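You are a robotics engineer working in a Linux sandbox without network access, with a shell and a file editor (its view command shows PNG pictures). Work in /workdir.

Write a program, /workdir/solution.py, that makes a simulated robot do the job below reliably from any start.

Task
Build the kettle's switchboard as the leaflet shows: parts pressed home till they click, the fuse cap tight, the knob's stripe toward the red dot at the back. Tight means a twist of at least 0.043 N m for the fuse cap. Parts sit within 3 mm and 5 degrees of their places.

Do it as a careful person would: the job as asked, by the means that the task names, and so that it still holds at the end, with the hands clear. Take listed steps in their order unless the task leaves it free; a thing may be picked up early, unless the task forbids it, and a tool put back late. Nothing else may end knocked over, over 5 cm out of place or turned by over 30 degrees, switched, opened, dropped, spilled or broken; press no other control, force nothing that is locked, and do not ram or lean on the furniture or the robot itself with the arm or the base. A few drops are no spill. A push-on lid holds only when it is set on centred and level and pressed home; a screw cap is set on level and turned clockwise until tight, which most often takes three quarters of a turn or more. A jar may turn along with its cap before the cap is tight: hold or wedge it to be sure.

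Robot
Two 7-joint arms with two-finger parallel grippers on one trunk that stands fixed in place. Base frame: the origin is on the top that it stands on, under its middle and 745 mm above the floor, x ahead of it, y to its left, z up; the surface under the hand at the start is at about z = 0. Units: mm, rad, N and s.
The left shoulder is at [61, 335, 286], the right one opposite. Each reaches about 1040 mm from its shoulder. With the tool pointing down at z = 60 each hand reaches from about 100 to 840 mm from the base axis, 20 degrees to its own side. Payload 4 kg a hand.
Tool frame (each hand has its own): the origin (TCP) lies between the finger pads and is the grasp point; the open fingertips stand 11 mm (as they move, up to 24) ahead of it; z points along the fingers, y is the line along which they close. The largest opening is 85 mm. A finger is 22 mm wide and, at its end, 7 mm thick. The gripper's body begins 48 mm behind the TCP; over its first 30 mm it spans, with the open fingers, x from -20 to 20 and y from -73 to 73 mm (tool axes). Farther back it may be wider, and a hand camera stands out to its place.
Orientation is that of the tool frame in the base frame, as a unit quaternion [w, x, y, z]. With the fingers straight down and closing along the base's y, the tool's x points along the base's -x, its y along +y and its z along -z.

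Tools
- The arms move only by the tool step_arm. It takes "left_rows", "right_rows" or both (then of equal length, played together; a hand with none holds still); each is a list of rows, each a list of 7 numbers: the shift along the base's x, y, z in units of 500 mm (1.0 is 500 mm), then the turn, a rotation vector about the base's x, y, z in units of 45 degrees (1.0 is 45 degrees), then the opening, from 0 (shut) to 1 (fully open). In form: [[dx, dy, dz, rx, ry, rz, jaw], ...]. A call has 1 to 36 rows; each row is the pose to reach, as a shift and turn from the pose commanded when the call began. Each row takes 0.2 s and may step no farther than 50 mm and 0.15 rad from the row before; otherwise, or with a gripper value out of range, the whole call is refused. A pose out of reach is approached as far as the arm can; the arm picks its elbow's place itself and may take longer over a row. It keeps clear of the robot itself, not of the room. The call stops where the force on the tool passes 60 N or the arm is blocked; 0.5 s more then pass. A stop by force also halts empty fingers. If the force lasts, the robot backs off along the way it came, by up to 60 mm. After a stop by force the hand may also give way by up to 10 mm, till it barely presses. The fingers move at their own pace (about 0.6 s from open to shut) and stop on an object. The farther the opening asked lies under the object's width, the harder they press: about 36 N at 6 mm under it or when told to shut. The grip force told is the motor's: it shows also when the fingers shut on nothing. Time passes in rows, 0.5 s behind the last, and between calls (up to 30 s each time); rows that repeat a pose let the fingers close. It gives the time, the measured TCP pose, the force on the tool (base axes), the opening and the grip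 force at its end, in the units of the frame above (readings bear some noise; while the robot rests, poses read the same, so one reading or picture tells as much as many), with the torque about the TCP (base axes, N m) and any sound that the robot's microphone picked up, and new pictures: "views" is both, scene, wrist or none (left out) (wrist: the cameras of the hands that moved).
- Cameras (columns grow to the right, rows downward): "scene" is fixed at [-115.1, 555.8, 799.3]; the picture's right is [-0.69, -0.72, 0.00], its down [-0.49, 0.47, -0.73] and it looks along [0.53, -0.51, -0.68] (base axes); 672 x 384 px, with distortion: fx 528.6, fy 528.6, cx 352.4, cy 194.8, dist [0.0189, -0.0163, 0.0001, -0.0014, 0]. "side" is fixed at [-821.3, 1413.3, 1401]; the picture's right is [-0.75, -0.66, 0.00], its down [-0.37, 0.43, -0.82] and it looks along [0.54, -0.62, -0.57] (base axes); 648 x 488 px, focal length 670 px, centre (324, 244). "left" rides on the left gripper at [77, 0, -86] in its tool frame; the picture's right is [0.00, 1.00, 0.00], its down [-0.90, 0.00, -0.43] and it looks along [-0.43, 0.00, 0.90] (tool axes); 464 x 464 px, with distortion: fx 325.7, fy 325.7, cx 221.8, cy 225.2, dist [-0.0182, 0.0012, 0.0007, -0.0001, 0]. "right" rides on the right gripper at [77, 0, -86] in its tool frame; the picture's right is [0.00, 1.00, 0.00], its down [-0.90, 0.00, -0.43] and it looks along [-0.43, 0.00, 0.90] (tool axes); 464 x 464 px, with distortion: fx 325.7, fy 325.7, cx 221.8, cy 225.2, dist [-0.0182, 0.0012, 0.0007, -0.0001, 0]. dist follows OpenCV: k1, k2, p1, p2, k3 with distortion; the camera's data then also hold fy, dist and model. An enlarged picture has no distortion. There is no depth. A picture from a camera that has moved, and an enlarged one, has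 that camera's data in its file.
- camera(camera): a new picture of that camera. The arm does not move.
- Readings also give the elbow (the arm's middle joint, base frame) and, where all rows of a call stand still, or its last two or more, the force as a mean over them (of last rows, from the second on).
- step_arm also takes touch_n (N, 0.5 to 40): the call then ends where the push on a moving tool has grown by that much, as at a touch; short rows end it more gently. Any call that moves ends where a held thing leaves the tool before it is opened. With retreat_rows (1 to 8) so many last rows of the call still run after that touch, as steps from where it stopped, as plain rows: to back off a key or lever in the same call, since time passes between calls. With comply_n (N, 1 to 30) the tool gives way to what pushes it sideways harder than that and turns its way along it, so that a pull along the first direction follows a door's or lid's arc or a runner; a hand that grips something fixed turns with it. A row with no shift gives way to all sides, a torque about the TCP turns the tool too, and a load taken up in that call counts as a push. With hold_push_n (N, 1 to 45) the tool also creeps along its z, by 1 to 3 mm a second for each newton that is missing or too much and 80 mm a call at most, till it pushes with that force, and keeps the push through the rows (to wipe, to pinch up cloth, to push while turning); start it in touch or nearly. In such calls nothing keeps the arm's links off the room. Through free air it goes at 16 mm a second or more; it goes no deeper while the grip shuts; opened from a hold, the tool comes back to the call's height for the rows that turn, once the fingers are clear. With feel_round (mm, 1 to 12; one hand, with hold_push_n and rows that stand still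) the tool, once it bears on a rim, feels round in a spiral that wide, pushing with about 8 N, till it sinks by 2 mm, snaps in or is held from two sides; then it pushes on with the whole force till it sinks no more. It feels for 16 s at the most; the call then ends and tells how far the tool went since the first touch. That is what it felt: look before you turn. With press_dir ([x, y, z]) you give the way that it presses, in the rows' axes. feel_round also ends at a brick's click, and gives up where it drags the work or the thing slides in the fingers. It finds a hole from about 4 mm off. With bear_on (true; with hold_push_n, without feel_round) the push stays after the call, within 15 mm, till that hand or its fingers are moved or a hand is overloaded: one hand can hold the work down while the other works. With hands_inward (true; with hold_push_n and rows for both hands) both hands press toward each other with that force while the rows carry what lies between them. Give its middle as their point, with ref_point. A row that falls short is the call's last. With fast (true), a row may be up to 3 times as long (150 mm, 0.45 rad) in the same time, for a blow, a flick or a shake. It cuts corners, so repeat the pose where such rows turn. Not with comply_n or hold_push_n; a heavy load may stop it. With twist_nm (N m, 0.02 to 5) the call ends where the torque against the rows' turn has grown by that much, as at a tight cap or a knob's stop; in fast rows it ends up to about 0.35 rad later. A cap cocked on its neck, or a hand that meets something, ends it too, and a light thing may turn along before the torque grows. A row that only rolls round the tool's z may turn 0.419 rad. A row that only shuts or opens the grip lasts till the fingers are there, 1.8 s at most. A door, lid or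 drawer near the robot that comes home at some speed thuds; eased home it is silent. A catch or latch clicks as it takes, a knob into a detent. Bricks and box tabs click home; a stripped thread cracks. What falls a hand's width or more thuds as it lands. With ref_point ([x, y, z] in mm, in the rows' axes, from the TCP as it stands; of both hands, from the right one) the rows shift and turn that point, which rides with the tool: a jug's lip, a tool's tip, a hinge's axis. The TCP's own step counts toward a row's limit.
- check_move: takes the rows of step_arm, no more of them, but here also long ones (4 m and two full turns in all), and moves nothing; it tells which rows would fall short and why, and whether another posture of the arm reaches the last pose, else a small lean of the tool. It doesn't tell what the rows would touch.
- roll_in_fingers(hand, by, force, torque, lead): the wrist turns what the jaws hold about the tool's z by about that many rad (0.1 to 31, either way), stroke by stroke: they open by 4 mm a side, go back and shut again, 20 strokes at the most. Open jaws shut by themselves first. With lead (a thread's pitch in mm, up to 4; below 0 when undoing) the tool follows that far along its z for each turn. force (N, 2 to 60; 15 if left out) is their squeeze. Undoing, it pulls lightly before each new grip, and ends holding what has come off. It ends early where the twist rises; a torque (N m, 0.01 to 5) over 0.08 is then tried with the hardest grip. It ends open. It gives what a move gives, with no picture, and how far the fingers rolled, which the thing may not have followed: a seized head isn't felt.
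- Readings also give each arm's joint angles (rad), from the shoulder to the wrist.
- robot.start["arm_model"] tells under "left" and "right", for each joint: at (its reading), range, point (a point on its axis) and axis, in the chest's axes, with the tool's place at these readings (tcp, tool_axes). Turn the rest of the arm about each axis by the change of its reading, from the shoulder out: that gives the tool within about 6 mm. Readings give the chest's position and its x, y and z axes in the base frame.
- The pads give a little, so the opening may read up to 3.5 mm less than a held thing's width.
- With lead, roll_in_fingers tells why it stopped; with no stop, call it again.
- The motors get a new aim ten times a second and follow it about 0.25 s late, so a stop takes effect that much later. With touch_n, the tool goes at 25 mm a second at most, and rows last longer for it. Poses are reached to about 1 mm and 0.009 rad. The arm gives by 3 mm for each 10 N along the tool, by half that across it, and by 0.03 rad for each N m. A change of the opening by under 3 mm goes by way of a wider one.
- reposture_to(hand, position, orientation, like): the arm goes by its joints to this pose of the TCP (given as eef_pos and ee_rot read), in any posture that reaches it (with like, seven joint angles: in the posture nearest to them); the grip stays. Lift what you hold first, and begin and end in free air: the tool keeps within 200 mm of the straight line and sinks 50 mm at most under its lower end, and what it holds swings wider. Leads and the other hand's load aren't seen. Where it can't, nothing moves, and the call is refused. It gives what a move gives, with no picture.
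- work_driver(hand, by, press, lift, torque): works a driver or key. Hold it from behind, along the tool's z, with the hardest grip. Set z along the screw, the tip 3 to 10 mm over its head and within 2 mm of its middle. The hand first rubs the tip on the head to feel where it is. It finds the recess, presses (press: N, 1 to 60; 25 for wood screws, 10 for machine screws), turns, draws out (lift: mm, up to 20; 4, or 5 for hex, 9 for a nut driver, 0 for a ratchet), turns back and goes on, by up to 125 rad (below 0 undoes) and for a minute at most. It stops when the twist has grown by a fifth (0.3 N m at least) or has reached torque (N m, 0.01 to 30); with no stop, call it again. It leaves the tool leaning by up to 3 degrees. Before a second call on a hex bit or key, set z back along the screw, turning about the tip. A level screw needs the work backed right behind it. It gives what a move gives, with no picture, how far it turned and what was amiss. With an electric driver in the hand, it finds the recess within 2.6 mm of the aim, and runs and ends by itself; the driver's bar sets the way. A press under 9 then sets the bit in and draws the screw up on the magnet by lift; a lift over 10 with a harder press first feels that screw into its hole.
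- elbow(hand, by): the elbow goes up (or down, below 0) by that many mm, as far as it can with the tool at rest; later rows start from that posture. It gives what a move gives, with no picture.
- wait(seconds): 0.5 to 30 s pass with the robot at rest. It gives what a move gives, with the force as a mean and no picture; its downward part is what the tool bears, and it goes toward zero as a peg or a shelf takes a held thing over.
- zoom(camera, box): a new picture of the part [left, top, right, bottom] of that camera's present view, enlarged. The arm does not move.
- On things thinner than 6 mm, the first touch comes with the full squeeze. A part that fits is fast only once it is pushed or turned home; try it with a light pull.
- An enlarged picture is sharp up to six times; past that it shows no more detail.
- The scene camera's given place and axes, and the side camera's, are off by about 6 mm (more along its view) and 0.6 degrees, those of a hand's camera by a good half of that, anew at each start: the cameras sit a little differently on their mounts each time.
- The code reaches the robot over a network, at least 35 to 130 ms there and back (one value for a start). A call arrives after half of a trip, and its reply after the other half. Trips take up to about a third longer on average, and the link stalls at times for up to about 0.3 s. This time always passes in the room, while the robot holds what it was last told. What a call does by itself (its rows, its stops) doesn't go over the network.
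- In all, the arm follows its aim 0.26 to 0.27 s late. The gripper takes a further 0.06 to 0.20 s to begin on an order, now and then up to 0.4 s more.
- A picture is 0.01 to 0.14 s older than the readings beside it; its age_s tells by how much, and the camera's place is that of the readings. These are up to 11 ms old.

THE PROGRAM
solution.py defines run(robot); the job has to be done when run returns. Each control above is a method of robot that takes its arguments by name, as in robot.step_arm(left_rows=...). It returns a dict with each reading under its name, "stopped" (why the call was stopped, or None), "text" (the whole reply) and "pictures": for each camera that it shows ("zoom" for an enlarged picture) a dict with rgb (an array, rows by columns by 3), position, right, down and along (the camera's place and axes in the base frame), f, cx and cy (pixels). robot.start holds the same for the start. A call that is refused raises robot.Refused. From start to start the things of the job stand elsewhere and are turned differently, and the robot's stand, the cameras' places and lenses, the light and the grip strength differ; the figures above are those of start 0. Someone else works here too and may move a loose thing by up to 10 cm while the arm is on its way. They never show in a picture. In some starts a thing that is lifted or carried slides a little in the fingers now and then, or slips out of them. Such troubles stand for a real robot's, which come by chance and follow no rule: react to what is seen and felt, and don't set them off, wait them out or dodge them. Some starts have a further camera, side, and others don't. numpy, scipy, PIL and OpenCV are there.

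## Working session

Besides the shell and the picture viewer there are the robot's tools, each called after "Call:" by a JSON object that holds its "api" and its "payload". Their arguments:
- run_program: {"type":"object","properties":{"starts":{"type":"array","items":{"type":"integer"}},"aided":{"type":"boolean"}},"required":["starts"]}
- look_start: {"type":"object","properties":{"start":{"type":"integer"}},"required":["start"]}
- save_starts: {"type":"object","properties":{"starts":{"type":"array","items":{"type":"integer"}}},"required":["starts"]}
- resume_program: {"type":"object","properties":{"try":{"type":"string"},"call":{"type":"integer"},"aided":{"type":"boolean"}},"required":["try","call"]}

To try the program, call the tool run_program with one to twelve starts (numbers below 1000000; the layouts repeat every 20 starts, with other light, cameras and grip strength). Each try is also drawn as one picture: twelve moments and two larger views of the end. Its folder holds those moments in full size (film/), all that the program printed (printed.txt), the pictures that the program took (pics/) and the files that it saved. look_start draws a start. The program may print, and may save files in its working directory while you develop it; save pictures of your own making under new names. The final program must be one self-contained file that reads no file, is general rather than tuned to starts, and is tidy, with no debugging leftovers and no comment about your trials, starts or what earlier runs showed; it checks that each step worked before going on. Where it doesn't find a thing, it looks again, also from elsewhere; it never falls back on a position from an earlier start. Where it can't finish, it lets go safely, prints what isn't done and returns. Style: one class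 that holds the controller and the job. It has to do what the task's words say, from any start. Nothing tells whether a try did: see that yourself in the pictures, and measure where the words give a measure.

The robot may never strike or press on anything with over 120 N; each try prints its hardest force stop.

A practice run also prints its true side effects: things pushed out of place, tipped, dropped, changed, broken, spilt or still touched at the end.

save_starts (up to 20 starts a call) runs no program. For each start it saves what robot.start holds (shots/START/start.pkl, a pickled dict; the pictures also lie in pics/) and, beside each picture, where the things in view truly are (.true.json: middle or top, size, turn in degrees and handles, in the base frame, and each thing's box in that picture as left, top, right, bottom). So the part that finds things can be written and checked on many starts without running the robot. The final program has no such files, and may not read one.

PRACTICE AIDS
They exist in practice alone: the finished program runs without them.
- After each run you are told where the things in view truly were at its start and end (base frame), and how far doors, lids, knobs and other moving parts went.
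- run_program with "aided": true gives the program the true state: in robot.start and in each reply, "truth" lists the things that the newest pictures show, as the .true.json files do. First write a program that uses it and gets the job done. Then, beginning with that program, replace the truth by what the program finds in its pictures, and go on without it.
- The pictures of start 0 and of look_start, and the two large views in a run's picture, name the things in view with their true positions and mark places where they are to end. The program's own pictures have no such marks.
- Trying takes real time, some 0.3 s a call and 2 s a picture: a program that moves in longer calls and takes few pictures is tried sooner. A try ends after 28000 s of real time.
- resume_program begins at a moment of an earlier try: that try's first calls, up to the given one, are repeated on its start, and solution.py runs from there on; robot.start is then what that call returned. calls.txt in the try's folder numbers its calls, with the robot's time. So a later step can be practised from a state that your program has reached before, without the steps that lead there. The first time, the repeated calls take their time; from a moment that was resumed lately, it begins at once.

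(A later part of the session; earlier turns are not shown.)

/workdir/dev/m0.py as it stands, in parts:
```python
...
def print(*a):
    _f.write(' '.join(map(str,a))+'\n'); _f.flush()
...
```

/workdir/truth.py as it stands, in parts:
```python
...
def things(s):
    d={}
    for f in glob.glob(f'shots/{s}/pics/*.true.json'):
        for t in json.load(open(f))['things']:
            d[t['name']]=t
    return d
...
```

```bash
cd /workdir && cat src/d_arm.py; cat dbg.py build_dev.sh truth.py mont.py /tmp/r.py
```

```text
# ---------------------------------------------------------------- arm kinematics

HANDS = ("left", "right")
DOWN = pose(np.diag([-1.0, 1.0, -1.0]))
CAMERA_PLACE = np.array([77.0, 0.0, -86.0])
CAMERA_IN_TOOL = pose(np.array([[0, 1, 0], [-0.9027, 0, -0.4303], [-0.4303, 0, 0.9027]]).T, CAMERA_PLACE)
ELBOW_UP = np.array([0.0, 0.5, 0.0, 1.7, 0.0, 0.9, 0.0])


def make_arm(model, chest):
    return SimpleNamespace(at=np.array(model["at"]), limits=np.array(model["range"]).T,
                           points=apply(chest, model["point"]), axes=unit(np.array(model["axis"]) @ chest[:3, :3].T),
                           tool=chest @ pose(np.array(model["tool_axes"]).T, model["tcp"]))


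def forward(arm, Q):
    """Joint places, joint axes and tool poses for rows of joint angles."""
    R, t = np.tile(np.eye(3), (len(Q), 1, 1)), np.zeros((len(Q), 3))
    places, axes = [], []
    for point, axis, angle in zip(arm.points, arm.axes, (Q - arm.at).T):
        places.append(R @ point + t)
        axes.append(R @ axis)
        K = np.cross(np.eye(3), axis)
        R = R @ (np.eye(3) + np.sin(angle)[:, None, None] * K + (1 - np.cos(angle))[:, None, None] * (K @ K))
        t = places[-1] - R @ point
    tools = np.tile(np.eye(4), (len(Q), 1, 1))
    tools[:, :3, :3], tools[:, :3, 3] = R @ arm.tool[:3, :3], R @ arm.tool[:3, 3] + t
    return np.stack(places, 1), np.stack(axes, 1), tools


def discomfort(arm, Q):
    """A cost, with its slope, for joints near their ends and for an elbow that leans aside."""
    room = np.array([0.5, 0.4, 0.5, 0.12, 0.5, 0.35, 0.5])
    over = (np.maximum(0, Q - arm.limits[1] + room) - np.maximum(0, arm.limits[0] + room - Q)) / room
    lean = np.array([0.02, 0, 0.3, 0, 0.03, 0, 0.02])
    return (over ** 2 + lean * Q ** 2).sum(1), 2 * (over / room + lean * Q)


def solve_joints(arm, targets, Q, rounds=30):
    """Joint angles for the tool poses, starting from Q, and which of the poses were reached."""
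    Q = np.array(Q, float)
    for left in range(rounds, -1, -1):
        places, axes, tools = forward(arm, Q)
        error = np.c_[(targets[:, :3, 3] - tools[:, :3, 3]) / 300,
                      Rotation.from_matrix(targets[:, :3, :3] @ tools[:, :3, :3].transpose(0, 2, 1)).as_rotvec()]
        if not left:
            return Q, np.linalg.norm(error, axis=1) < 0.006
        J = np.concatenate([np.cross(axes, tools[:, None, :3, 3] - places) / 300, axes], 2)
        back = J @ np.linalg.inv(J.transpose(0, 2, 1) @ J + 1e-3 * np.eye(6))
        ease = -np.clip(0.15 * discomfort(arm, Q)[1], -0.25, 0.25) * (left > 4)
        step = ease + np.einsum("nij,nj->ni", back, error - np.einsum("nij,ni->nj", J, ease))
        step /= np.maximum(1, np.abs(step).max(1, keepdims=True) / 0.5)
        Q = np.clip(Q + step, arm.limits[0] + 0.02, arm.limits[1] - 0.02)


def seed_postures(arm, target):
    """Elbow-up postures that face the target's wrist, with several twists of elbow and wrist."""
    reach = target[:3, 3] - 300 * target[:3, 2] - arm.points[1]
    facing = np.arctan2(reach[1], reach[0]) * np.sign(arm.axes[0, 2])
    seeds = [ELBOW_UP + (facing + swing, 0, swing * 1.3, 0, wrist, bend, roll)
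             for swing, wrist, bend in ((0, 0, 0), (0, 0, -1.7), (0.7, 1.3, 0), (-0.7, -1.3, 0), (0, 1.3, -1.7), (0, -1.3, -1.7))
             for roll in (-1.6, 1.6)]
    return np.clip(seeds, *arm.limits)


def best_postures(arm, targets):
    """For each tool pose the postures that reach it with their discomfort, the easiest first."""
    seeds = np.array([seed_postures(arm, T) for T in targets])
    Q, reached = solve_joints(arm, np.repeat(np.array(targets), seeds.shape[1], 0), seeds.reshape(-1, 7))
    cost = np.where(reached, discomfort(arm, Q)[0], np.inf).reshape(seeds.shape[:2])
    return [[(c[i], q[i]) for i in np.argsort(c) if np.isfinite(c[i])] for c, q in zip(cost, Q.reshape(seeds.shape))]


def glide(A, B, roll_turns=0, stride=45.0):
    """Tool poses from A to B, a row apart: the tool leans over directly and rolls about itself on the way."""
    lean = np.cross(A[:3, 2], B[:3, 2])
    lean = unit(lean) * np.radians(angle_between(A[:3, 2], B[:3, 2]))
    rest = (twist([*lean, 0, 0, 0]) @ A)[:3, :3].T @ B[:3, :3]
    roll = np.arctan2(rest[1, 0], rest[0, 0]) + 2 * np.pi * roll_turns
    way = B[:3, 3] - A[:3, 3]
    count = int(max(np.linalg.norm(way) / stride, np.hypot(np.linalg.norm(lean), roll) / 0.14)) + 1
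    return [pose((twist([*lean * t, 0, 0, 0]) @ A @ turn(EZ, np.degrees(roll) * t))[:3, :3], A[:3, 3] + way * t)
            for t in np.arange(1, count + 1) / count]


# ---------------------------------------------------------------- the robot as spheres (x, y, z, radius) among solids

def tip_depth(opening):
    return float(np.interp(opening, (0, 10, 25, 40, 50, 60, 70, 85), (24.2, 24.4, 23.9, 22.5, 21, 18.9, 16.4, 11)))


def chain(a, b, radius, count):
    return np.c_[np.linspace(a, b, count), np.full(count, float(radius))]


PALM = np.array([(0, -18, -70, 21), (0, 18, -70, 21), (0, -26, -88, 22), (0, 26, -88, 22), (-20, 0, -106, 22),
                 (20, 0, -106, 22), (0, 0, -118, 41), (0, 0, -150, 43), (0, 0, -190, 46), (0, 0, -230, 46),
                 (0, 0, -270, 50), (0, 0, -305, 55), (-46, -10, -98, 16), (-46, 10, -98, 16), (-46, -10, -118, 16),
                 (-46, 10, -118, 16), (83, 0, -102, 24), (55, 0, -116, 12), (62, -25, -160, 24), (62, 25, -160, 24)], float)
MAST = np.vstack([chain((0, 0, 15), (0, 0, 75), 47, 3), chain((55, 0, 105), (-100, 0, 105), 32, 6),
                  chain((0, 0, 130), (-170, 0, 780), 24, 18), [(-140, 0, 880, 90)]])


def hand_spheres(opening):
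    y, z = opening / 2, tip_depth(opening)
    crank = 0.8 * (1 - opening / 85) - 0.12
    knuckle, link = np.array([0, y + 25.7, z - 51]), np.array([0, 30.6 + 31.7 * np.cos(crank), -83.5 + 31.7 * np.sin(crank)])
    finger = [chain((x, y + 3.3, z - 3.3), (x, y + 3.3, z - 34), 3.3, 6) for x in (-7.7, 0, 7.7)]
    finger += [chain((x, y + 8, z - 10), (x, y + 8, z - 34), 4.5, 4) for x in (-3.5, 3.5)]
    for x in (-8, 8):
        finger += [chain((x, y + 8, z - 43), knuckle + (x, 0, 0), 7, 3), chain(knuckle + (x, 0, -8), link + (x, 0, 0), 8, 3),
                   chain((1.5 * x, y + 7, z - 46), (1.5 * x, 13, -77), 7.5, 4)[:3]]
    finger = np.vstack(finger)
    return np.vstack([finger, finger * (1, -1, 1, 1), PALM])


def carried(tools, spheres):
    """The spheres as each of the poses carries them."""
    tools = np.asarray(tools)
    centres = spheres[:, :3] @ np.swapaxes(tools[..., :3, :3], -1, -2) + tools[..., None, :3, 3]
    return np.concatenate([centres, np.broadcast_to(spheres[:, 3:], centres.shape[:-1] + (1,))], -1)


def link_spheres(arm, Q):
    """Upper arm and forearm for rows of joint angles."""
    places = forward(arm, np.atleast_2d(Q))[0]
    centres = np.concatenate([np.linspace(places[:, 1], places[:, 3], 8, axis=1),
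                              np.linspace(places[:, 3], places[:, 5], 6, axis=1)[:, 1:]], 1)
    radii = np.array([60, 58, 54, 52, 50, 50, 56, 60, 54, 48, 46, 46, 52.0])
    return np.concatenate([centres, np.broadcast_to(radii[:, None], centres.shape[:2] + (1,))], -1)


def column_spheres(arm):
    x, y = arm.points[0, :2]
    return np.vstack([chain((x, y, 10), (x, y, 220), 48, 8), [(x, y, 286, 62)]])


def clearance(spheres, solids=(), others=None):
    """For each set of spheres the least gap to the solids (planes, corners) and to other spheres."""
    spheres = np.asarray(spheres, np.float32)
    flat = spheres.reshape(-1, 4)
    low, high = flat[:, :3] - flat[:, 3:] - 40, flat[:, :3] + flat[:, 3:] + 40
    gaps = np.full(len(flat), 40, np.float32)
    for planes, corners in solids:
        near = np.flatnonzero(((high > corners.min(0)) & (low < corners.max(0))).all(1))
        gaps[near] = np.minimum(gaps[near], (flat[near, :3] @ planes[:, :3].T + planes[:, 3]).max(1) - flat[near, 3])
    if others is not None:
        for x, y, z, radius in others[((others[:, :3] + others[:, 3:] > low.min(0))
                                       & (others[:, :3] - others[:, 3:] < high.max(0))).all(1)].astype(np.float32):
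            gaps = np.minimum(gaps, np.sqrt((flat[:, 0] - x) ** 2 + (flat[:, 1] - y) ** 2 + (flat[:, 2] - z) ** 2) - flat[:, 3] - radius)
    return gaps.reshape(spheres.shape[:-1]).min(-1)


def solid(points, T=np.eye(4)):
    corners = apply(T, points)
    return planes_of(corners).astype(np.float32), corners
import sys,pickle,glob
src=''.join(open(f).read()+'\n\n' for f in sorted(glob.glob('/workdir/src/*.py')))
open('/workdir/lib.py','w').write(src)
sys.path.insert(0,'/workdir')
from lib import *
from mont import mont
np.set_printoptions(precision=3,suppress=True,linewidth=170)
def overlay(view,items,k=2,gain=1.3):
    im=cv2.resize((255*(view.rgb[:,:,::-1]/255.)**(1/gain)).astype(np.uint8),None,fx=k,fy=k,interpolation=cv2.INTER_CUBIC)
    for shape,T in items:
        idx,rim=seen_edges(shape,T,view)
        uv,_=project(view,apply(T,shape.points[idx]))
        for p in uv: cv2.circle(im,(int(((p[0]+.5)*k-.5)*16),int(((p[1]+.5)*k-.5)*16)),16,(255,0,255),-1,cv2.LINE_AA,4)
    return im
cd /workdir; cat src/[a-x]*.py dev/m0.py dev/$1.py > solution.py
import json,glob
def things(s):
    d={}
    for f in glob.glob(f'shots/{s}/pics/*.true.json'):
        for t in json.load(open(f))['things']:
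            d[t['name']]=t
    return d
if __name__=='__main__':
    import pickle
    for s in range(20):
        st=pickle.load(open(f'shots/{s}/start.pkl','rb'))
        print('---',s,st['left_eef_pos'],st['right_eef_pos'],st['left_ee_rot'],st['right_ee_rot'],st['chest position'],list(st['pictures']))
        for n,t in sorted(things(s).items()):
            print('  ',n,t['centre'],t['size'],t['yaw'],t['tilt'],t['foot_top_z'],{k:v for k,v in t.items() if k not in('name','centre','size','yaw','tilt','foot_top_z','box')} or '')
import cv2,numpy as np,sys,os
def mont(out,files,cols=3,size=464,gain=1.0,label=True):
    ims=[]
    for f in files:
        im=cv2.imread(f) if isinstance(f,str) else f
        k=size/max(im.shape[:2]); im=cv2.resize(im,None,fx=k,fy=k,interpolation=cv2.INTER_CUBIC if k>1 else cv2.INTER_AREA)
        if gain!=1: im=(255*(im/255.)**(1/gain)).astype(np.uint8)
        c=np.zeros((size,size,3),np.uint8); c[:im.shape[0],:im.shape[1]]=im[:size,:size]
        if label and isinstance(f,str): cv2.putText(c,os.path.basename(f)[:-4],(3,14),0,.45,(0,255,255),1)
        ims.append(c)
    while len(ims)%cols: ims.append(np.zeros((size,size,3),np.uint8))
    cv2.imwrite(out,np.vstack([np.hstack(ims[i:i+cols]) for i in range(0,len(ims),cols)]))
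if __name__=='__main__':
    mont(sys.argv[1],sys.argv[5:],int(sys.argv[2]),int(sys.argv[3]),float(sys.argv[4]))
import sys; sys.path.insert(0,'/workdir')
from dbg import *
MOUNT={'right':twist([*np.radians([-0.08,-0.07,-0.2]),0.3,3.6,-7.8]),'left':twist([*np.radians([-0.4,-0.38,-0.2]),-2,-1.7,2.8])}
def rectify(v,T,w,h,res,ax=(0,1)):
    xs=(np.arange(int(w/res))+.5)*res-w/2; ys=h/2-(np.arange(int(h/res))+.5)*res
    P=T[:3,3]+xs[None,:,None]*T[:3,ax[0]]+ys[:,None,None]*T[:3,ax[1]]
    uv,_=project(v,P); im=cv2.remap(v.rgb[:,:,::-1].copy(),uv.astype('f'),None,cv2.INTER_CUBIC)
    im=(255*(im/255.)**(1/1.4)).astype(np.uint8)
    for k in range(-int(w/2)//5*5,int(w/2)+1,1):
        x=int(round((k+w/2)/res)); cv2.line(im,(x,0),(x,14 if k%5==0 else 6),(0,0,255),1)
        if k%5==0: cv2.putText(im,str(k),(x-8,26),0,.35,(0,0,255),1); im[::6,min(max(x,0),im.shape[1]-1)]=(255,0,255)
    for k in range(-int(h/2)//5*5,int(h/2)+1,1):
        y=int(round((h/2-k)/res)); cv2.line(im,(0,y),(14 if k%5==0 else 6,y),(0,0,255),1)
        if k%5==0: cv2.putText(im,str(k),(16,y+4),0,.35,(0,0,255),1); im[min(max(y,0),im.shape[0]-1),::6]=(255,0,255)
    return im
def entry(run,name):
    e=[e for e in pickle.load(open(f'/workdir/runs/{run}_start0/log.pkl','rb')) if e['name']==name][0]
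    return make_view(e['pic'],MOUNT[e['hand']]),e
def truthT(e,n):
    t=[t for t in e['truth'] if t['name']==n][0]
    return shift(*t['centre'][:2],t['foot_top_z'][0])@turn(EZ,t['yaw'])
if __name__=='__main__':
  ims=[]
  for run,nm,n,w,z in (('009','three-pin_socket_pre','three-pin socket',44,31),('009','timer_unit_pre','timer unit',44,31),('009','two-pin_socket_pre','two-pin socket',44,31),('009','red_switch_pre','red switch',22,33.5),('009','pilot_lamp_pre','pilot lamp',22,33),('009','fuse_holder_pre','fuse holder',22,38)):
    v,e=entry(run,nm); S=make_shape([(block(w,40,20,31),'')]); T=truthT(e,n)
    T=fit_pose(S,T,[v],stiffness=(9,9,0,0,0,9)); print(n,T[:3,3],edge_support(S,T,[v]))
    ims.append(rectify(v,T@shift(0,0,z),50,50,.1))
  mont('/tmp/m.png',ims,3,500)
```

```bash
cd /workdir && cat dev/m0.py dev/h7.py dev/e5.py dev/e6.py; ls runs; ls runs/008_start1 runs/008_start1/* | head -40
```

```text
import time, pickle
_f=open('log.txt','w')
def print(*a):
    _f.write(' '.join(map(str,a))+'\n'); _f.flush()
class M:
    def __init__(self, robot):
        self.robot = robot
        self.reply = robot.start
        chest = pose(np.array(robot.start["chest axes"]).T, robot.start["chest position"])
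        self.arms = {h: make_arm(robot.start["arm_model"][h], chest) for h in HANDS}
        self.aim = {h: self.measured(h) for h in HANDS}
        self.opening = {h: min(85.0, robot.start[h + "_width"]) for h in HANDS}
        self.log=[]; self.moves=[]
    def measured(self, hand):
        w, x, y, z = self.reply[hand + "_ee_rot"]
        return pose(Rotation.from_quat([x, y, z, w]).as_matrix(), self.reply[hand + "_eef_pos"])
    def rows(self, hand, path):
        A = self.aim[hand]
        return [[*map(float, (T[:3, 3] - A[:3, 3]) / 500), *map(float, rotvec(T @ inverse(A)) / (np.pi / 4)), self.opening[hand] / 85] for T in path]
    def step(self, paths, **options):
        count = max(map(len, paths.values()))
        paths = {h: p + p[-1:] * (count - len(p)) for h, p in paths.items()}
        for k in range(0,count,20):
            t=time.time(); q0={h:self.reply[h+'_joint angles'] for h in HANDS}; t0=self.reply['time_s']
            self.reply = self.robot.step_arm(**{h + "_rows": self.rows(h, p[k:k+20]) for h, p in paths.items()}, **options)
            self.moves.append((q0,{h:p[k:k+20] for h,p in paths.items()},{h:self.reply[h+'_joint angles'] for h in HANDS},self.reply['time_s']-t0))
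            ok = not self.reply["stopped"] and "out of reach" not in self.reply["text"]
            for h, p in paths.items():
                self.aim[h] = p[k:k+20][-1] if ok else self.measured(h)
                print(h,round(time.time()-t,1),self.brief(h))
            if not ok: break
        return ok
    def brief(self,h):
        r=self.reply
        return f"t={r['time_s']} p={r[h+'_eef_pos']} F={r[h+'_force']} M={r[h+'_torque']} w={r[h+'_width']} g={r[h+'_grasp_force']} q={np.round(r[h+'_joint angles'],1).tolist()} "+' | '.join(l for l in r['text'].split('\n') if not l.startswith(('left_','right_','chest','time_s')) and 'joints allow' not in l)
    def go(self,h,T,opening=None,hold=0,stride=45,turns=0,**o):
        if opening is not None: self.opening[h]=opening
        return self.step({h:glide(self.aim[h],T,turns,stride)+[T]*hold},**o)
    def swing(self,h,T):
        c,q=best_postures(self.arms[h],[T])[0][0]
        x,y,z,w=Rotation.from_matrix(T[:3,:3]).as_quat(); t=time.time()
        self.reply=self.robot.reposture_to(hand=h,position=T[:3,3].tolist(),orientation=[w,x,y,z],like=q.tolist())
        self.aim[h]=T; print('swing',q.round(1),round(time.time()-t,1),self.brief(h))
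    def zoom(self,h,box=(0,0,464,464),name=None):
        t=time.time()
        r=self.robot.zoom(camera=h,box=[int(b) for b in box]); p=r['pictures']['zoom']
        self.log.append(dict(name=name,hand=h,pic=p,truth=r.get('truth'),tool=self.measured(h),aim=self.aim[h],width=self.reply[h+'_width'],dt=time.time()-t))
        if name: cv2.imwrite(name+'.png',p['rgb'][:,:,::-1])
        return p
    def shot(self,h,P,size,name=None):
        l=apply(inverse(self.measured(h)@CAMERA_IN_TOOL),P); u=np.array([222,225])+325.7*l[:2]/l[2]; w=np.clip(size/2*325.7/l[2],39,231); u=np.clip(u,w,464-w)
        return self.zoom(h,[*(u-w),*(u+w)],name)
    def dump(self): pickle.dump(self.moves,open('moves.pkl','wb')); pickle.dump(self.log,open('log.pkl','wb'))
def camera_at(x,y,z,lean,yaw=0):
    R=turn(EZ,yaw)@turn(EY,lean)@DOWN
    return shift(x,y,z)@R@shift(*-CAMERA_PLACE)

def tip(w): return float(np.interp(w,[0,10,25,40,50,60,70,85],[24.2,24.4,23.9,22.5,21,18.9,16.4,11]))
SLOT={'fuse holder':-100.8,'pilot lamp':-78.2,'red switch':-55.6,'three-pin socket':-22.0,'white switch':11.6,'two-pin socket':45.2,'timer unit':89.8}
def hand(x,y,z,yaw): return shift(x,y,z)@turn(EZ,yaw)@DOWN

def tip(w): return float(np.interp(w,[0,10,25,40,50,60,70,85],[24.2,24.4,23.9,22.5,21,18.9,16.4,11]))
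def hand(x,y,z,yaw): return shift(x,y,z)@turn(EZ,yaw)@DOWN
def run(robot):
    m=M(robot)
    try: job(m,robot)
    finally: m.dump()
park={'left':hand(350,400,250,180),'right':hand(350,-400,250,180)}
def sides(m,h,nm,size=60,dz=30):
    o='right' if h=='left' else 'left'; sg=1 if h=='left' else -1
    P=np.array([300,0,200.-dz]); 
    m.swing(h,hand(300,0,200,90*sg))
    R=turn(EZ,90*sg)@turn(EY,-65)@DOWN
    m.swing(o,pose(R[:3,:3],P+[0,-sg*240,0]-R[:3,:3]@CAMERA_PLACE))
    m.shot(o,P,size,nm+'_side0')
    m.go(h,hand(300,0,200,180),hold=1); m.shot(o,P,size,nm+'_side1')
    m.go(h,shift(300,0,200)@turn(EX,-sg*60)@turn(EZ,150*sg)@DOWN,hold=1); m.shot(o,apply(m.aim[h],[0,0,dz]),size,nm+'_side2')
    m.go(h,hand(300,0,200,180))
    m.swing(o,park[o])
def tr(m,*names):
    print([(t['name'],t['centre'],t['yaw'],t['tilt'],t['foot_top_z'],{k:v for k,v in t.items() if k not in('name','centre','size','yaw','tilt','foot_top_z','box')}) for t in m.log[-1]['truth'] if t['name'] in names])
def run(robot):
    m=M(robot)
    try: job(m,robot)
    finally: m.dump()
def job(m,robot):
    T={t['name']:t for t in robot.start['truth']}
    T['white switch']=dict(centre=[198,206,26],yaw=-34,foot_top_z=[9,43])
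    cx,cy=380,-10
    park={'left':hand(350,400,250,180),'right':hand(350,-400,250,180)}
    for h in HANDS: m.swing(h,park[h])
    for n,h in (('fuse holder','left'),('pilot lamp','right'),('red switch','right'),('three-pin socket','left'),('white switch','left'),('two-pin socket','left'),('timer unit','right')):
        print('=====',n); t=T[n]; x,y,_=t['centre']; foot=t['foot_top_z'][0]; nm=n.replace(' ','_')
        o='right' if h=='left' else 'left'; sg=1 if h=='left' else -1
        flip=0 if abs((t['yaw']-180+180)%360-180)<90 else 180
        yaw=t['yaw']+flip; yaw2=-90+flip
        if n not in('three-pin socket','timer unit'): yaw2=90*sg
        m.opening[h]=55
        m.swing(h,hand(x,y,170,yaw)); m.go(h,hand(x,y,170,yaw),hold=1)
        m.shot(h,[x,y,foot+20],80,nm+'_pre')
        gz=31-7+tip(40)
        m.go(h,hand(x,y,foot+gz,yaw),stride=25); m.go(h,m.aim[h],opening=0,hold=1)
        m.go(h,hand(x,y,200,yaw),stride=25,hold=1)
        m.shot(h,apply(m.aim[h],[0,0,30]),70,nm+'_held')
        if n in ('fuse holder','pilot lamp','red switch','three-pin socket','timer unit'):
            P=np.array([300,0,170.]); 
            m.swing(h,hand(300,0,200,90*sg))
            R=turn(EZ,90*sg)@turn(EY,-65)@DOWN
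            m.swing(o,pose(R[:3,:3],P+[0,-sg*240,0]-R[:3,:3]@CAMERA_PLACE))
            m.shot(o,P,60,nm+'_side0')
            m.go(h,hand(300,0,200,180),hold=1); m.shot(o,P,60,nm+'_side1')
            m.go(h,shift(300,0,200)@turn(EX,-sg*40)@turn(EZ,150*sg)@DOWN,hold=1); m.shot(o,apply(m.aim[h],[0,0,30]),70,nm+'_side2')
            m.go(h,hand(300,0,200,180))
            m.swing(o,park[o])
        sy=cy-SLOT[n]
        m.swing(h,hand(cx,sy,170,yaw2))
        m.go(h,hand(cx,sy,59+gz+4,yaw2),stride=25,hold=1)
        m.shot(h,apply(m.aim[h],[0,0,35]),90,nm+'_over')
        ok=m.go(h,hand(cx,sy,59+gz-12,yaw2),stride=2,touch_n=5)
        if not ok:
            m.step({h:[m.aim[h]]*3},hold_push_n=10,feel_round=3); m.aim[h]=m.measured(h)
        m.shot(h,apply(m.aim[h],[0,0,35]),90,nm+'_in')
        m.go(h,m.aim[h],opening=50,hold=1)
        m.go(h,hand(cx,sy,135,yaw2),hold=1)
        m.shot(h,[cx,sy,65],90,nm+'_loose')
        m.go(h,hand(cx,sy,135,yaw2),opening=22,hold=1)
        top=68+{'pilot lamp':2,'red switch':3,'white switch':3}.get(n,0)
        m.go(h,hand(cx,sy,top+24+12,yaw2))
        for k in range(6):
            m.go(h,hand(cx,sy,top+24-8,yaw2),stride=1,touch_n=[2,6,12,18,25,35][k])
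        m.go(h,hand(cx,sy,135,yaw2),hold=1)
        m.shot(h,[cx,sy,65],90,nm+'_done'); print([t for t in m.log[-1]['truth'] if t['name']==n])
        m.go(h,hand(cx,sy,170,yaw2))
        m.swing(h,park[h])

def tip(w): return float(np.interp(w,[0,10,25,40,50,60,70,85],[24.2,24.4,23.9,22.5,21,18.9,16.4,11]))
SLOT={'fuse holder':-100.8,'pilot lamp':-78.2,'red switch':-55.6,'three-pin socket':-22.0,'white switch':11.6,'two-pin socket':45.2,'timer unit':89.8}
def hand(x,y,z,yaw): return shift(x,y,z)@turn(EZ,yaw)@DOWN
def run(robot):
    m=M(robot)
    try: job(m,robot)
    finally: m.dump()
def job(m,robot):
    T={t['name']:t for t in robot.start['truth']}
    T['white switch']=dict(centre=[198,206,26],yaw=-34,foot_top_z=[9,43])
    cx,cy=380,-10
    park={'left':hand(350,400,250,180),'right':hand(350,-400,250,180)}
    for h in HANDS: m.swing(h,park[h])
    last=None
    for n,h in (('fuse holder','left'),('three-pin socket','left'),('two-pin socket','left'),('pilot lamp','left'),('red switch','right'),('white switch','right'),('timer unit','right')):
        print('=====',n); t=T[n]; x,y,_=t['centre']; foot=t['foot_top_z'][0]; nm=n.replace(' ','_')
        if last and last!=h: m.swing(last,park[last])
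        last=h
        o='right' if h=='left' else 'left'; sg=1 if h=='left' else -1
        flip=0 if abs((t['yaw']-180+180)%360-180)<90 else 180
        yaw=t['yaw']+flip; yaw2=-90+flip
        if n not in('three-pin socket','timer unit'): yaw2=90*sg
        m.opening[h]=55
        m.swing(h,hand(x,y,150,yaw)); m.go(h,hand(x,y,150,yaw),hold=1)
        gz=31-7+tip(40)
        m.go(h,hand(x,y,foot+gz,yaw),stride=35); m.go(h,m.aim[h],opening=0,hold=1)
        m.go(h,hand(x,y,170,yaw),stride=35)
        if n in('pilot lamp','white switch','two-pin socket'): m.shot(h,apply(m.aim[h],[0,0,30]),70,nm+'_held')
        sy=cy-SLOT[n]
        m.swing(h,hand(cx,sy,150,yaw2))
        m.go(h,hand(cx,sy,59+gz+2,yaw2),stride=25,hold=1)
        ok=m.go(h,hand(cx,sy,59+gz-22,yaw2),stride=4,touch_n=5)
        m.step({h:[m.aim[h]]*3},hold_push_n=20,feel_round=3); m.aim[h]=m.measured(h)
        m.go(h,m.aim[h],opening=50,hold=1)
        m.go(h,hand(cx,sy,150,yaw2))
    m.swing('right',park['right'])
    m.swing('left',hand(cx-60,cy,250,180))
    m.shot('left',[cx,cy,70],280,'modules'); print([(t['name'],t['centre'],t['yaw'],t['tilt']) for t in m.log[-1]['truth']])
002_start0
003_start0
004_start0
005_start0
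006_start0
007_start0
008_start1
008_start10
008_start11
008_start15
008_start2
008_start8
009_start0
010_start0
011_start0
012_start0
013_start0
014_start0
015_start0
runs/008_start1/calls.txt
runs/008_start1/film.png
runs/008_start1/log.pkl
runs/008_start1/printed.txt
runs/008_start1/s0left.png
runs/008_start1/s0right.png
runs/008_start1/s1left.png
runs/008_start1/s1right.png
runs/008_start1/s2left.png
runs/008_start1/s2right.png
runs/008_start1/s3left.png
runs/008_start1/s3right.png
runs/008_start1/solution.py

runs/008_start1:
calls.txt
film
film.png
log.pkl
pics
printed.txt
s0left.png
s0right.png
s1left.png
s1right.png
s2left.png
s2right.png
s3left.png
s3right.png
solution.py

runs/008_start1/film:
00_0s.png
01_0s.png
02_0s.png
03_7s.png
04_7s.png
05_7s.png
06_7s.png
07_7s.png
```

```bash
cd /workdir && cat dev/e7.py dev/e9.py dev/e10.py dev/e11.py; python3 -c "
from truth import *
for n,t in things(10).items(): print(t)
"
```

```text
def tip(w): return float(np.interp(w,[0,10,25,40,50,60,70,85],[24.2,24.4,23.9,22.5,21,18.9,16.4,11]))
def hand(x,y,z,yaw): return shift(x,y,z)@turn(EZ,yaw)@DOWN
def run(robot):
    m=M(robot)
    try: job(m,robot)
    finally: m.dump()
park={'left':hand(350,400,250,180),'right':hand(350,-400,250,180)}
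def sides(m,h,nm,size=60,dz=30):
    o='right' if h=='left' else 'left'; sg=1 if h=='left' else -1
    P=np.array([300,0,200.-dz]); 
    m.swing(h,hand(300,0,200,90*sg))
    R=turn(EZ,90*sg)@turn(EY,-65)@DOWN
    m.swing(o,pose(R[:3,:3],P+[0,-sg*240,0]-R[:3,:3]@CAMERA_PLACE))
    m.shot(o,P,size,nm+'_side0')
    m.go(h,hand(300,0,200,180),hold=1); m.shot(o,P,size,nm+'_side1')
    m.go(h,shift(300,0,200)@turn(EX,-sg*60)@turn(EZ,150*sg)@DOWN,hold=1); m.shot(o,apply(m.aim[h],[0,0,dz]),size,nm+'_side2')
    m.go(h,hand(300,0,200,180))
    m.swing(o,park[o])
def tr(m,*names):
    print([(t['name'],t['centre'],t['yaw'],t['tilt'],t['foot_top_z'],{k:v for k,v in t.items() if k not in('name','centre','size','yaw','tilt','foot_top_z','box')}) for t in m.log[-1]['truth'] if t['name'] in names])
def job(m,robot):
    cx,cy=379.3,-10
    h='left'
    m.opening[h]=22
    m.swing(h,hand(cx,45.6,130,90)); m.go(h,hand(cx,45.6,108,90),hold=3)
    m.go(h,hand(cx,45.6,90,90),stride=2,touch_n=20)
    m.go(h,hand(cx,45.6,150,90)); m.shot(h,[cx,20,70],120,'red'); tr(m,'red switch','white switch')
    print('===== frame')
    m.opening[h]=78
    m.go(h,hand(255,-10,150,90),hold=1); m.shot(h,[255,-10,28],300,'frame_pre')
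    gz=tip(60)+7
    m.go(h,hand(255,-10,28-7+tip(60),90),stride=30); m.go(h,m.aim[h],opening=0,hold=1)
    m.go(h,hand(255,-10,150,90),stride=30,hold=1); m.shot(h,[255,-10,135],300,'frame_held'); tr(m,'cover frame')
    m.go(h,hand(cx,cy,150,90),stride=30)
    m.go(h,hand(cx,cy,70+9+3-7+tip(60),90),stride=30,hold=1); m.shot(h,[cx,cy,70],300,'frame_over'); tr(m,'cover frame')
    m.go(h,hand(cx,cy,59+9-3-7+tip(60),90),stride=2,touch_n=5); m.shot(h,[cx,cy,70],300,'frame_in'); tr(m,'cover frame')
    m.go(h,hand(cx,cy,59+9-5-7+tip(60),90),stride=1,touch_n=12); m.shot(h,[cx,cy,70],300,'frame_in2'); tr(m,'cover frame')
    m.go(h,hand(cx,cy,59+9-9-7+tip(60),90),stride=1,touch_n=25); m.shot(h,[cx,cy,70],300,'frame_in3'); tr(m,'cover frame')
    m.go(h,m.aim[h],opening=78,hold=1); m.go(h,hand(cx,cy,170,90),hold=1); m.shot(h,[cx,cy,70],300,'frame_done'); tr(m,'cover frame')
    print('===== fuse')
    m.opening[h]=25
    m.swing(h,hand(435,300,120,135)); m.go(h,hand(435,300,44-9+24.3,135),stride=25,hold=1); m.go(h,m.aim[h],opening=0,hold=1)
    m.go(h,hand(435,300,150,135),stride=25,hold=1); m.shot(h,apply(m.aim[h],[0,0,30]),60,'fuse_held'); tr(m,'fuse')
    sides(m,h,'fuse')
    fy=90.8
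    m.swing(h,hand(cx,fy,160,135)); m.go(h,hand(cx,fy,77+2+26+24.3,135),stride=25,hold=1); m.shot(h,[cx,fy,85],60,'fuse_over'); tr(m,'fuse','fuse holder')
    ok=m.go(h,hand(cx,fy,77+2+24.3,135),stride=2,touch_n=3); m.shot(h,[cx,fy,85],60,'fuse_in'); tr(m,'fuse')
    if not ok:
        m.step({h:[m.aim[h]]*3},hold_push_n=4,feel_round=2); m.aim[h]=m.measured(h)
    m.go(h,m.aim[h],opening=25,hold=1); m.go(h,hand(cx,fy,140,135),hold=1); m.shot(h,[cx,fy,77],60,'fuse_done'); tr(m,'fuse')
    print('===== cap')
    m.opening[h]=36
    m.swing(h,hand(418,328,120,135)); m.go(h,hand(418,328,30-11+24,135),stride=25,hold=1); m.go(h,m.aim[h],opening=0,hold=1)
    m.go(h,hand(418,328,150,135),stride=25,hold=1); m.shot(h,apply(m.aim[h],[0,0,25]),60,'cap_held'); tr(m,'fuse cap')
    sides(m,h,'cap',50,25)
    m.swing(h,hand(cx,fy,160,180)); m.go(h,hand(cx,fy,90+10+24,180),stride=25,hold=1); m.shot(h,[cx,fy,85],60,'cap_over'); tr(m,'fuse cap','fuse','fuse holder')

def tip(w): return float(np.interp(w,[0,10,25,40,50,60,70,85],[24.2,24.4,23.9,22.5,21,18.9,16.4,11]))
def hand(x,y,z,yaw): return shift(x,y,z)@turn(EZ,yaw)@DOWN
def run(robot):
    m=M(robot)
    try: job(m,robot)
    finally: m.dump()
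park={'left':hand(350,400,250,180),'right':hand(350,-400,250,180)}
def sides(m,h,nm,size=60,dz=30):
    o='right' if h=='left' else 'left'; sg=1 if h=='left' else -1
    P=np.array([300,0,200.-dz]); 
    m.swing(h,hand(300,0,200,90*sg))
    R=turn(EZ,90*sg)@turn(EY,-65)@DOWN
    m.swing(o,pose(R[:3,:3],P+[0,-sg*240,0]-R[:3,:3]@CAMERA_PLACE))
    m.shot(o,P,size,nm+'_side0')
    m.go(h,hand(300,0,200,180),hold=1); m.shot(o,P,size,nm+'_side1')
    m.go(h,shift(300,0,200)@turn(EX,-sg*60)@turn(EZ,150*sg)@DOWN,hold=1); m.shot(o,apply(m.aim[h],[0,0,dz]),size,nm+'_side2')
    m.go(h,hand(300,0,200,180))
    m.swing(o,park[o])
def tr(m,*names):
    print([(t['name'],t['centre'],t['yaw'],t['tilt'],t['foot_top_z'],{k:v for k,v in t.items() if k not in('name','centre','size','yaw','tilt','foot_top_z','box')}) for t in m.log[-1]['truth'] if t['name'] in names])
def job(m,robot):
    h='right'; m.opening[h]=0
    A=m.measured(h); m.aim[h]=A; tx,ty=377.4,-99.8
    m.shot(h,[tx,ty,85],160); tr(m,'timer knob','switchboard case')
    for k in range(8):
        m.go(h,shift(0,0,0.7)@m.aim[h],hold=3); m.shot(h,[tx,ty,85],160); tr(m,'timer knob','switchboard case')
    for k in range(14):
        m.go(h,shift(0,0,-0.7)@m.aim[h],hold=3); m.shot(h,[tx,ty,85],160); tr(m,'timer knob')
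    for k in range(10):
        m.go(h,shift(0,0,0.7)@m.aim[h],hold=3); m.shot(h,[tx,ty,85],160); tr(m,'timer knob','switchboard case')

def tip(w): return float(np.interp(w,[0,10,25,40,50,60,70,85],[24.2,24.4,23.9,22.5,21,18.9,16.4,11]))
def hand(x,y,z,yaw): return shift(x,y,z)@turn(EZ,yaw)@DOWN
def run(robot):
    m=M(robot)
    try: job(m,robot)
    finally: m.dump()
park={'left':hand(350,400,250,180),'right':hand(350,-400,250,180)}
def sides(m,h,nm,size=60,dz=30):
    o='right' if h=='left' else 'left'; sg=1 if h=='left' else -1
    P=np.array([300,0,200.-dz]); 
    m.swing(h,hand(300,0,200,90*sg))
    R=turn(EZ,90*sg)@turn(EY,-65)@DOWN
    m.swing(o,pose(R[:3,:3],P+[0,-sg*240,0]-R[:3,:3]@CAMERA_PLACE))
    m.shot(o,P,size,nm+'_side0')
    m.go(h,hand(300,0,200,180),hold=1); m.shot(o,P,size,nm+'_side1')
    m.go(h,shift(300,0,200)@turn(EX,-sg*60)@turn(EZ,150*sg)@DOWN,hold=1); m.shot(o,apply(m.aim[h],[0,0,dz]),size,nm+'_side2')
    m.go(h,hand(300,0,200,180))
    m.swing(o,park[o])
def tr(m,*names):
    print([(t['name'],t['centre'],t['yaw'],t['tilt'],t['foot_top_z'],{k:v for k,v in t.items() if k not in('name','centre','size','yaw','tilt','foot_top_z','box')}) for t in m.log[-1]['truth'] if t['name'] in names])
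def prof(m,h,dz,n):
    for k in range(n):
        m.robot_rows=None
        A=shift(0,0,dz)@m.aim[h]
        m.reply=r=m.robot.step_arm(**{h+'_rows':m.rows(h,[A]*4)}); m.aim[h]=A
        print('   cmd %.1f z %.1f F %s M %s'%(A[2,3],r[h+'_eef_pos'][2],r[h+'_force'],r[h+'_torque']),[l for l in r['text'].split('\n') if l.startswith(('heard','stopped'))] or '')
def job(m,robot):
    h='left'; cx=379.3
    for n,y,x in (('white switch',-21.5,379.3),('timer unit',-99.8,378.8),('fuse holder',90.8,380)):
        print('=====',n)
        m.opening[h]=50
        m.swing(h,hand(x,y,130,90)); m.go(h,hand(x,y,85.5,90),stride=15,hold=2); m.go(h,m.aim[h],opening=0,hold=2)
        if n=='white switch':
            prof(m,h,-0.8,6); prof(m,h,0.8,6)
        prof(m,h,0.6,18); m.shot(h,[x,y,70],200); tr(m,n,'switchboard case')
        prof(m,h,-0.7,22); m.shot(h,[x,y,70],200); tr(m,n,'switchboard case')
        m.go(h,m.aim[h],opening=50,hold=2); m.go(h,hand(x,y,130,90))

def tip(w): return float(np.interp(w,[0,10,25,40,50,60,70,85],[24.2,24.4,23.9,22.5,21,18.9,16.4,11]))
def hand(x,y,z,yaw): return shift(x,y,z)@turn(EZ,yaw)@DOWN
def run(robot):
    m=M(robot)
    try: job(m,robot)
    finally: m.dump()
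park={'left':hand(350,400,250,180),'right':hand(350,-400,250,180)}
def sides(m,h,nm,size=60,dz=30):
    o='right' if h=='left' else 'left'; sg=1 if h=='left' else -1
    P=np.array([300,0,200.-dz]); 
    m.swing(h,hand(300,0,200,90*sg))
    R=turn(EZ,90*sg)@turn(EY,-65)@DOWN
    m.swing(o,pose(R[:3,:3],P+[0,-sg*240,0]-R[:3,:3]@CAMERA_PLACE))
    m.shot(o,P,size,nm+'_side0')
    m.go(h,hand(300,0,200,180),hold=1); m.shot(o,P,size,nm+'_side1')
    m.go(h,shift(300,0,200)@turn(EX,-sg*60)@turn(EZ,150*sg)@DOWN,hold=1); m.shot(o,apply(m.aim[h],[0,0,dz]),size,nm+'_side2')
    m.go(h,hand(300,0,200,180))
    m.swing(o,park[o])
def tr(m,*names):
    print([(t['name'],t['centre'],t['yaw'],t['tilt'],t['foot_top_z'],{k:v for k,v in t.items() if k not in('name','centre','size','yaw','tilt','foot_top_z','box')}) for t in m.log[-1]['truth'] if t['name'] in names])
def job(m,robot):
    h='left'
    print(m.brief(h)); m.opening[h]=0
    m.go(h,m.aim[h],hold=4); P=m.aim[h][:3,3]
    sg=1
    for k in range(60):
        A=m.aim[h]@turn(EZ,4)
        m.reply=r=m.robot.step_arm(**{h+'_rows':m.rows(h,[A]*12)}); m.aim[h]=A
        print(k*4+4,r[h+'_eef_pos'],r[h+'_force'],r[h+'_torque'],round(r[h+'_joint angles'][6],2),[l for l in r['text'].split('\n') if l.startswith(('heard','stopped'))] or '')
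        if k%3==2: m.shot(h,P,100); tr(m,'fuse cap')
        if r['stopped'] or 'crack' in r['text']: break
    print(r['text'])
{'name': 'fuse', 'centre': [385.0, 250.0, 27.0], 'size': [6.0, 6.0, 35.0], 'yaw': -90.0, 'tilt': 0, 'foot_top_z': [9.0, 44.0], 'box': [117, 123, 128, 132]}
{'name': 'fuse holder', 'centre': [512.0, 69.0, 19.0], 'size': [22.0, 40.0, 38.0], 'yaw': 79.0, 'tilt': 155, 'foot_top_z': [-6.0, 45.0], 'box': [-12, 206, 20, 238]}
{'name': 'pilot lamp', 'centre': [113.0, 3.0, 17.0], 'size': [22.0, 40.0, 33.0], 'yaw': 161.0, 'tilt': 0, 'foot_top_z': [0.0, 33.0]}
{'name': 'red switch', 'centre': [363.0, -241.0, 26.0], 'size': [22.0, 40.0, 34.0], 'yaw': -117.0, 'tilt': 0, 'foot_top_z': [9.0, 43.0]}
{'name': 'three-pin socket', 'centre': [50.0, 208.0, 16.0], 'size': [44.0, 40.0, 31.0], 'yaw': -37.0, 'tilt': 0, 'foot_top_z': [0.0, 31.0]}
{'name': 'white switch', 'centre': [223.0, 179.0, 26.0], 'size': [22.0, 40.0, 34.0], 'yaw': -14.0, 'tilt': 0, 'foot_top_z': [9.0, 43.0]}
{'name': 'two-pin socket', 'centre': [414.0, 321.0, 22.0], 'size': [44.0, 40.0, 31.0], 'yaw': -54.0, 'tilt': 17, 'foot_top_z': [-2.0, 45.0], 'box': [162, 127, 212, 177]}
{'name': 'timer unit', 'centre': [120.0, -108.0, 26.0], 'size': [44.0, 40.0, 42.0], 'yaw': -46.0, 'tilt': 13, 'foot_top_z': [-1.0, 53.0]}
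{'name': 'cover frame', 'centre': [205.0, -60.0, 24.0], 'size': [246.0, 60.0, 9.0], 'yaw': -90.0, 'tilt': 0, 'foot_top_z': [19.0, 28.0]}
{'name': 'fuse cap', 'centre': [309.0, 276.0, 20.0], 'size': [20.0, 20.0, 21.0], 'yaw': -84.0, 'tilt': 0, 'foot_top_z': [9.0, 30.0], 'box': [129, 43, 151, 65]}
{'name': 'timer knob', 'centre': [350.0, -323.0, 18.0], 'size': [25.0, 25.0, 17.0], 'yaw': 37.0, 'tilt': 0, 'foot_top_z': [9.0, 26.0]}
{'name': 'night light', 'centre': [466.0, -505.0, 23.0], 'size': [38.0, 34.0, 50.0], 'yaw': 128.0, 'tilt': 135, 'foot_top_z': [-8.0, 54.0]}
{'name': 'switchboard case', 'centre': [330.0, -60.0, 34.0], 'size': [280.0, 104.0, 50.0], 'yaw': -90.0, 'tilt': 0, 'foot_top_z': [9.0, 59.0], 'box': [-24, 86, -13, 125]}
{'name': 'leaflet', 'centre': [558.0, -167.0, 133.0], 'size': [420.0, 193.0, 265.0], 'yaw': -88.0, 'tilt': 0, 'foot_top_z': [0.0, 265.0], 'box': [-25, 180, 22, 297]}
{'name': 'green work board', 'centre': [290.0, -60.0, 14.0], 'size': [740.0, 300.0, 27.0], 'yaw': -90.0, 'tilt': 0, 'foot_top_z': [0.0, 27.0], 'box': [-25, -21, 178, 169]}
```

View /workdir/start0/pics/000_scene.png

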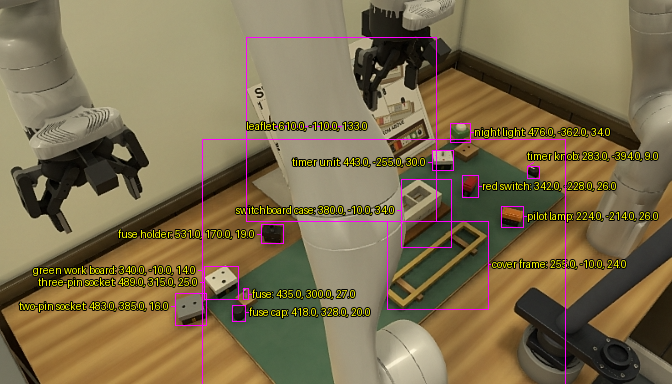

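```bash
cd /workdir && cat dev/e4.py; python3 mont.py /tmp/m.png 4 464 1.0 runs/008_start10/s*.png; python3 -c "
import pickle
L=pickle.load(open('runs/008_start10/log.pkl','rb'))
for e in L: print(e['name'],e['hand'],e['pic']['rgb'].shape,e['pic']['f'],e['pic']['cx'],e['pic']['position'],e['dt'], list(e['pic']))
"; cat plot_layouts.py
```

```text
def run(robot):
    m=M(robot); t=time.time()
    m.step({h:glide(m.aim[h],shift(0,0,max(0,330-m.aim[h][2,3]))@m.aim[h]) for h in HANDS})
    for k,(x,lean,yl,yr) in enumerate([(330,-8,130,-160),(330,-8,350,-430),(235,18,350,-430),(215,18,130,-160)]):
        m.step({h:glide(m.aim[h],camera_at(x,y,420,lean)) for h,y in zip(HANDS,(yl,yr))})
        for h in HANDS: m.zoom(h,name=f's{k}{h}')
    print([e['dt'] for e in m.log],time.time()-t)
    m.dump()
s0left left (464, 464, 3) 319.6 221.4 [331.4 130.9 418.2] 1.0215134620666504 ['position', 'right', 'down', 'along', 'f', 'cx', 'cy', 'age_s', 'rgb']
s0right right (464, 464, 3) 319.6 221.4 [ 329.1 -159.3  421.6] 0.7061710357666016 ['position', 'right', 'down', 'along', 'f', 'cx', 'cy', 'age_s', 'rgb']
s1left left (464, 464, 3) 319.6 221.4 [330.7 349.5 418.9] 1.2002029418945312 ['position', 'right', 'down', 'along', 'f', 'cx', 'cy', 'age_s', 'rgb']
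s1right right (464, 464, 3) 319.6 221.4 [ 329.9 -429.3  420.6] 0.6413435935974121 ['position', 'right', 'down', 'along', 'f', 'cx', 'cy', 'age_s', 'rgb']
s2left left (464, 464, 3) 319.6 221.4 [236.3 349.4 420.5] 0.9283120632171631 ['position', 'right', 'down', 'along', 'f', 'cx', 'cy', 'age_s', 'rgb']
s2right right (464, 464, 3) 319.6 221.4 [ 234.9 -429.1  420.6] 0.9087231159210205 ['position', 'right', 'down', 'along', 'f', 'cx', 'cy', 'age_s', 'rgb']
s3left left (464, 464, 3) 319.6 221.4 [214.9 128.8 419.6] 0.9793345928192139 ['position', 'right', 'down', 'along', 'f', 'cx', 'cy', 'age_s', 'rgb']
s3right right (464, 464, 3) 319.6 221.4 [ 214.3 -158.3  421.1] 0.7052090167999268 ['position', 'right', 'down', 'along', 'f', 'cx', 'cy', 'age_s', 'rgb']
from truth import *
import numpy as np,cv2
col={'fuse holder':(0,0,0),'pilot lamp':(0,140,255),'red switch':(0,0,220),'three-pin socket':(200,200,0),'white switch':(255,0,255),'two-pin socket':(120,120,120),'timer unit':(255,100,0),'fuse cap':(60,0,120),'timer knob':(0,80,120),'night light':(0,180,0),'fuse':(0,200,200)}
ims=[]
for s in range(20):
    t=things(s); im=np.full((260,380,3),255,np.uint8); k=.29
    P=lambda x,y:(int(190-y*k),int(235-x*k))
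    def box(c,sz,yaw,colr,th=1):
        a=np.radians(yaw); R=np.array([[np.cos(a),-np.sin(a)],[np.sin(a),np.cos(a)]])
        pts=[P(*(np.array(c[:2])+R@(np.array([i,j])*np.array(sz[:2])/2))) for i,j in((-1,-1),(1,-1),(1,1),(-1,1))]
        cv2.polylines(im,[np.array(pts)],True,colr,th)
    for n in ('green work board','switchboard case','cover frame','leaflet'):
        if n in t: box(t[n]['centre'],t[n]['size'],t[n]['yaw'],(150,150,150))
    for y in(-335,0,335): cv2.circle(im,P(61 if y else 0,y),int(46*k),(100,100,100),1)
    miss=[]
    for n,c in col.items():
        if n in t:
            box(t[n]['centre'],t[n]['size'],t[n]['yaw'],c,2)
            if t[n]['tilt']>3: cv2.putText(im,str(t[n]['tilt']),P(t[n]['centre'][0]-10,t[n]['centre'][1]-25),0,.4,(0,0,255),1)
        else: miss.append(n)
    cv2.putText(im,f'{s} '+','.join(miss),(2,12),0,.4,(0,0,0),1); cv2.rectangle(im,(0,0),(379,259),(0,0,0))
    ims.append(im)
cv2.imwrite('/tmp/m.png',np.vstack([np.hstack(ims[i:i+4]) for i in range(0,20,4)]))
```

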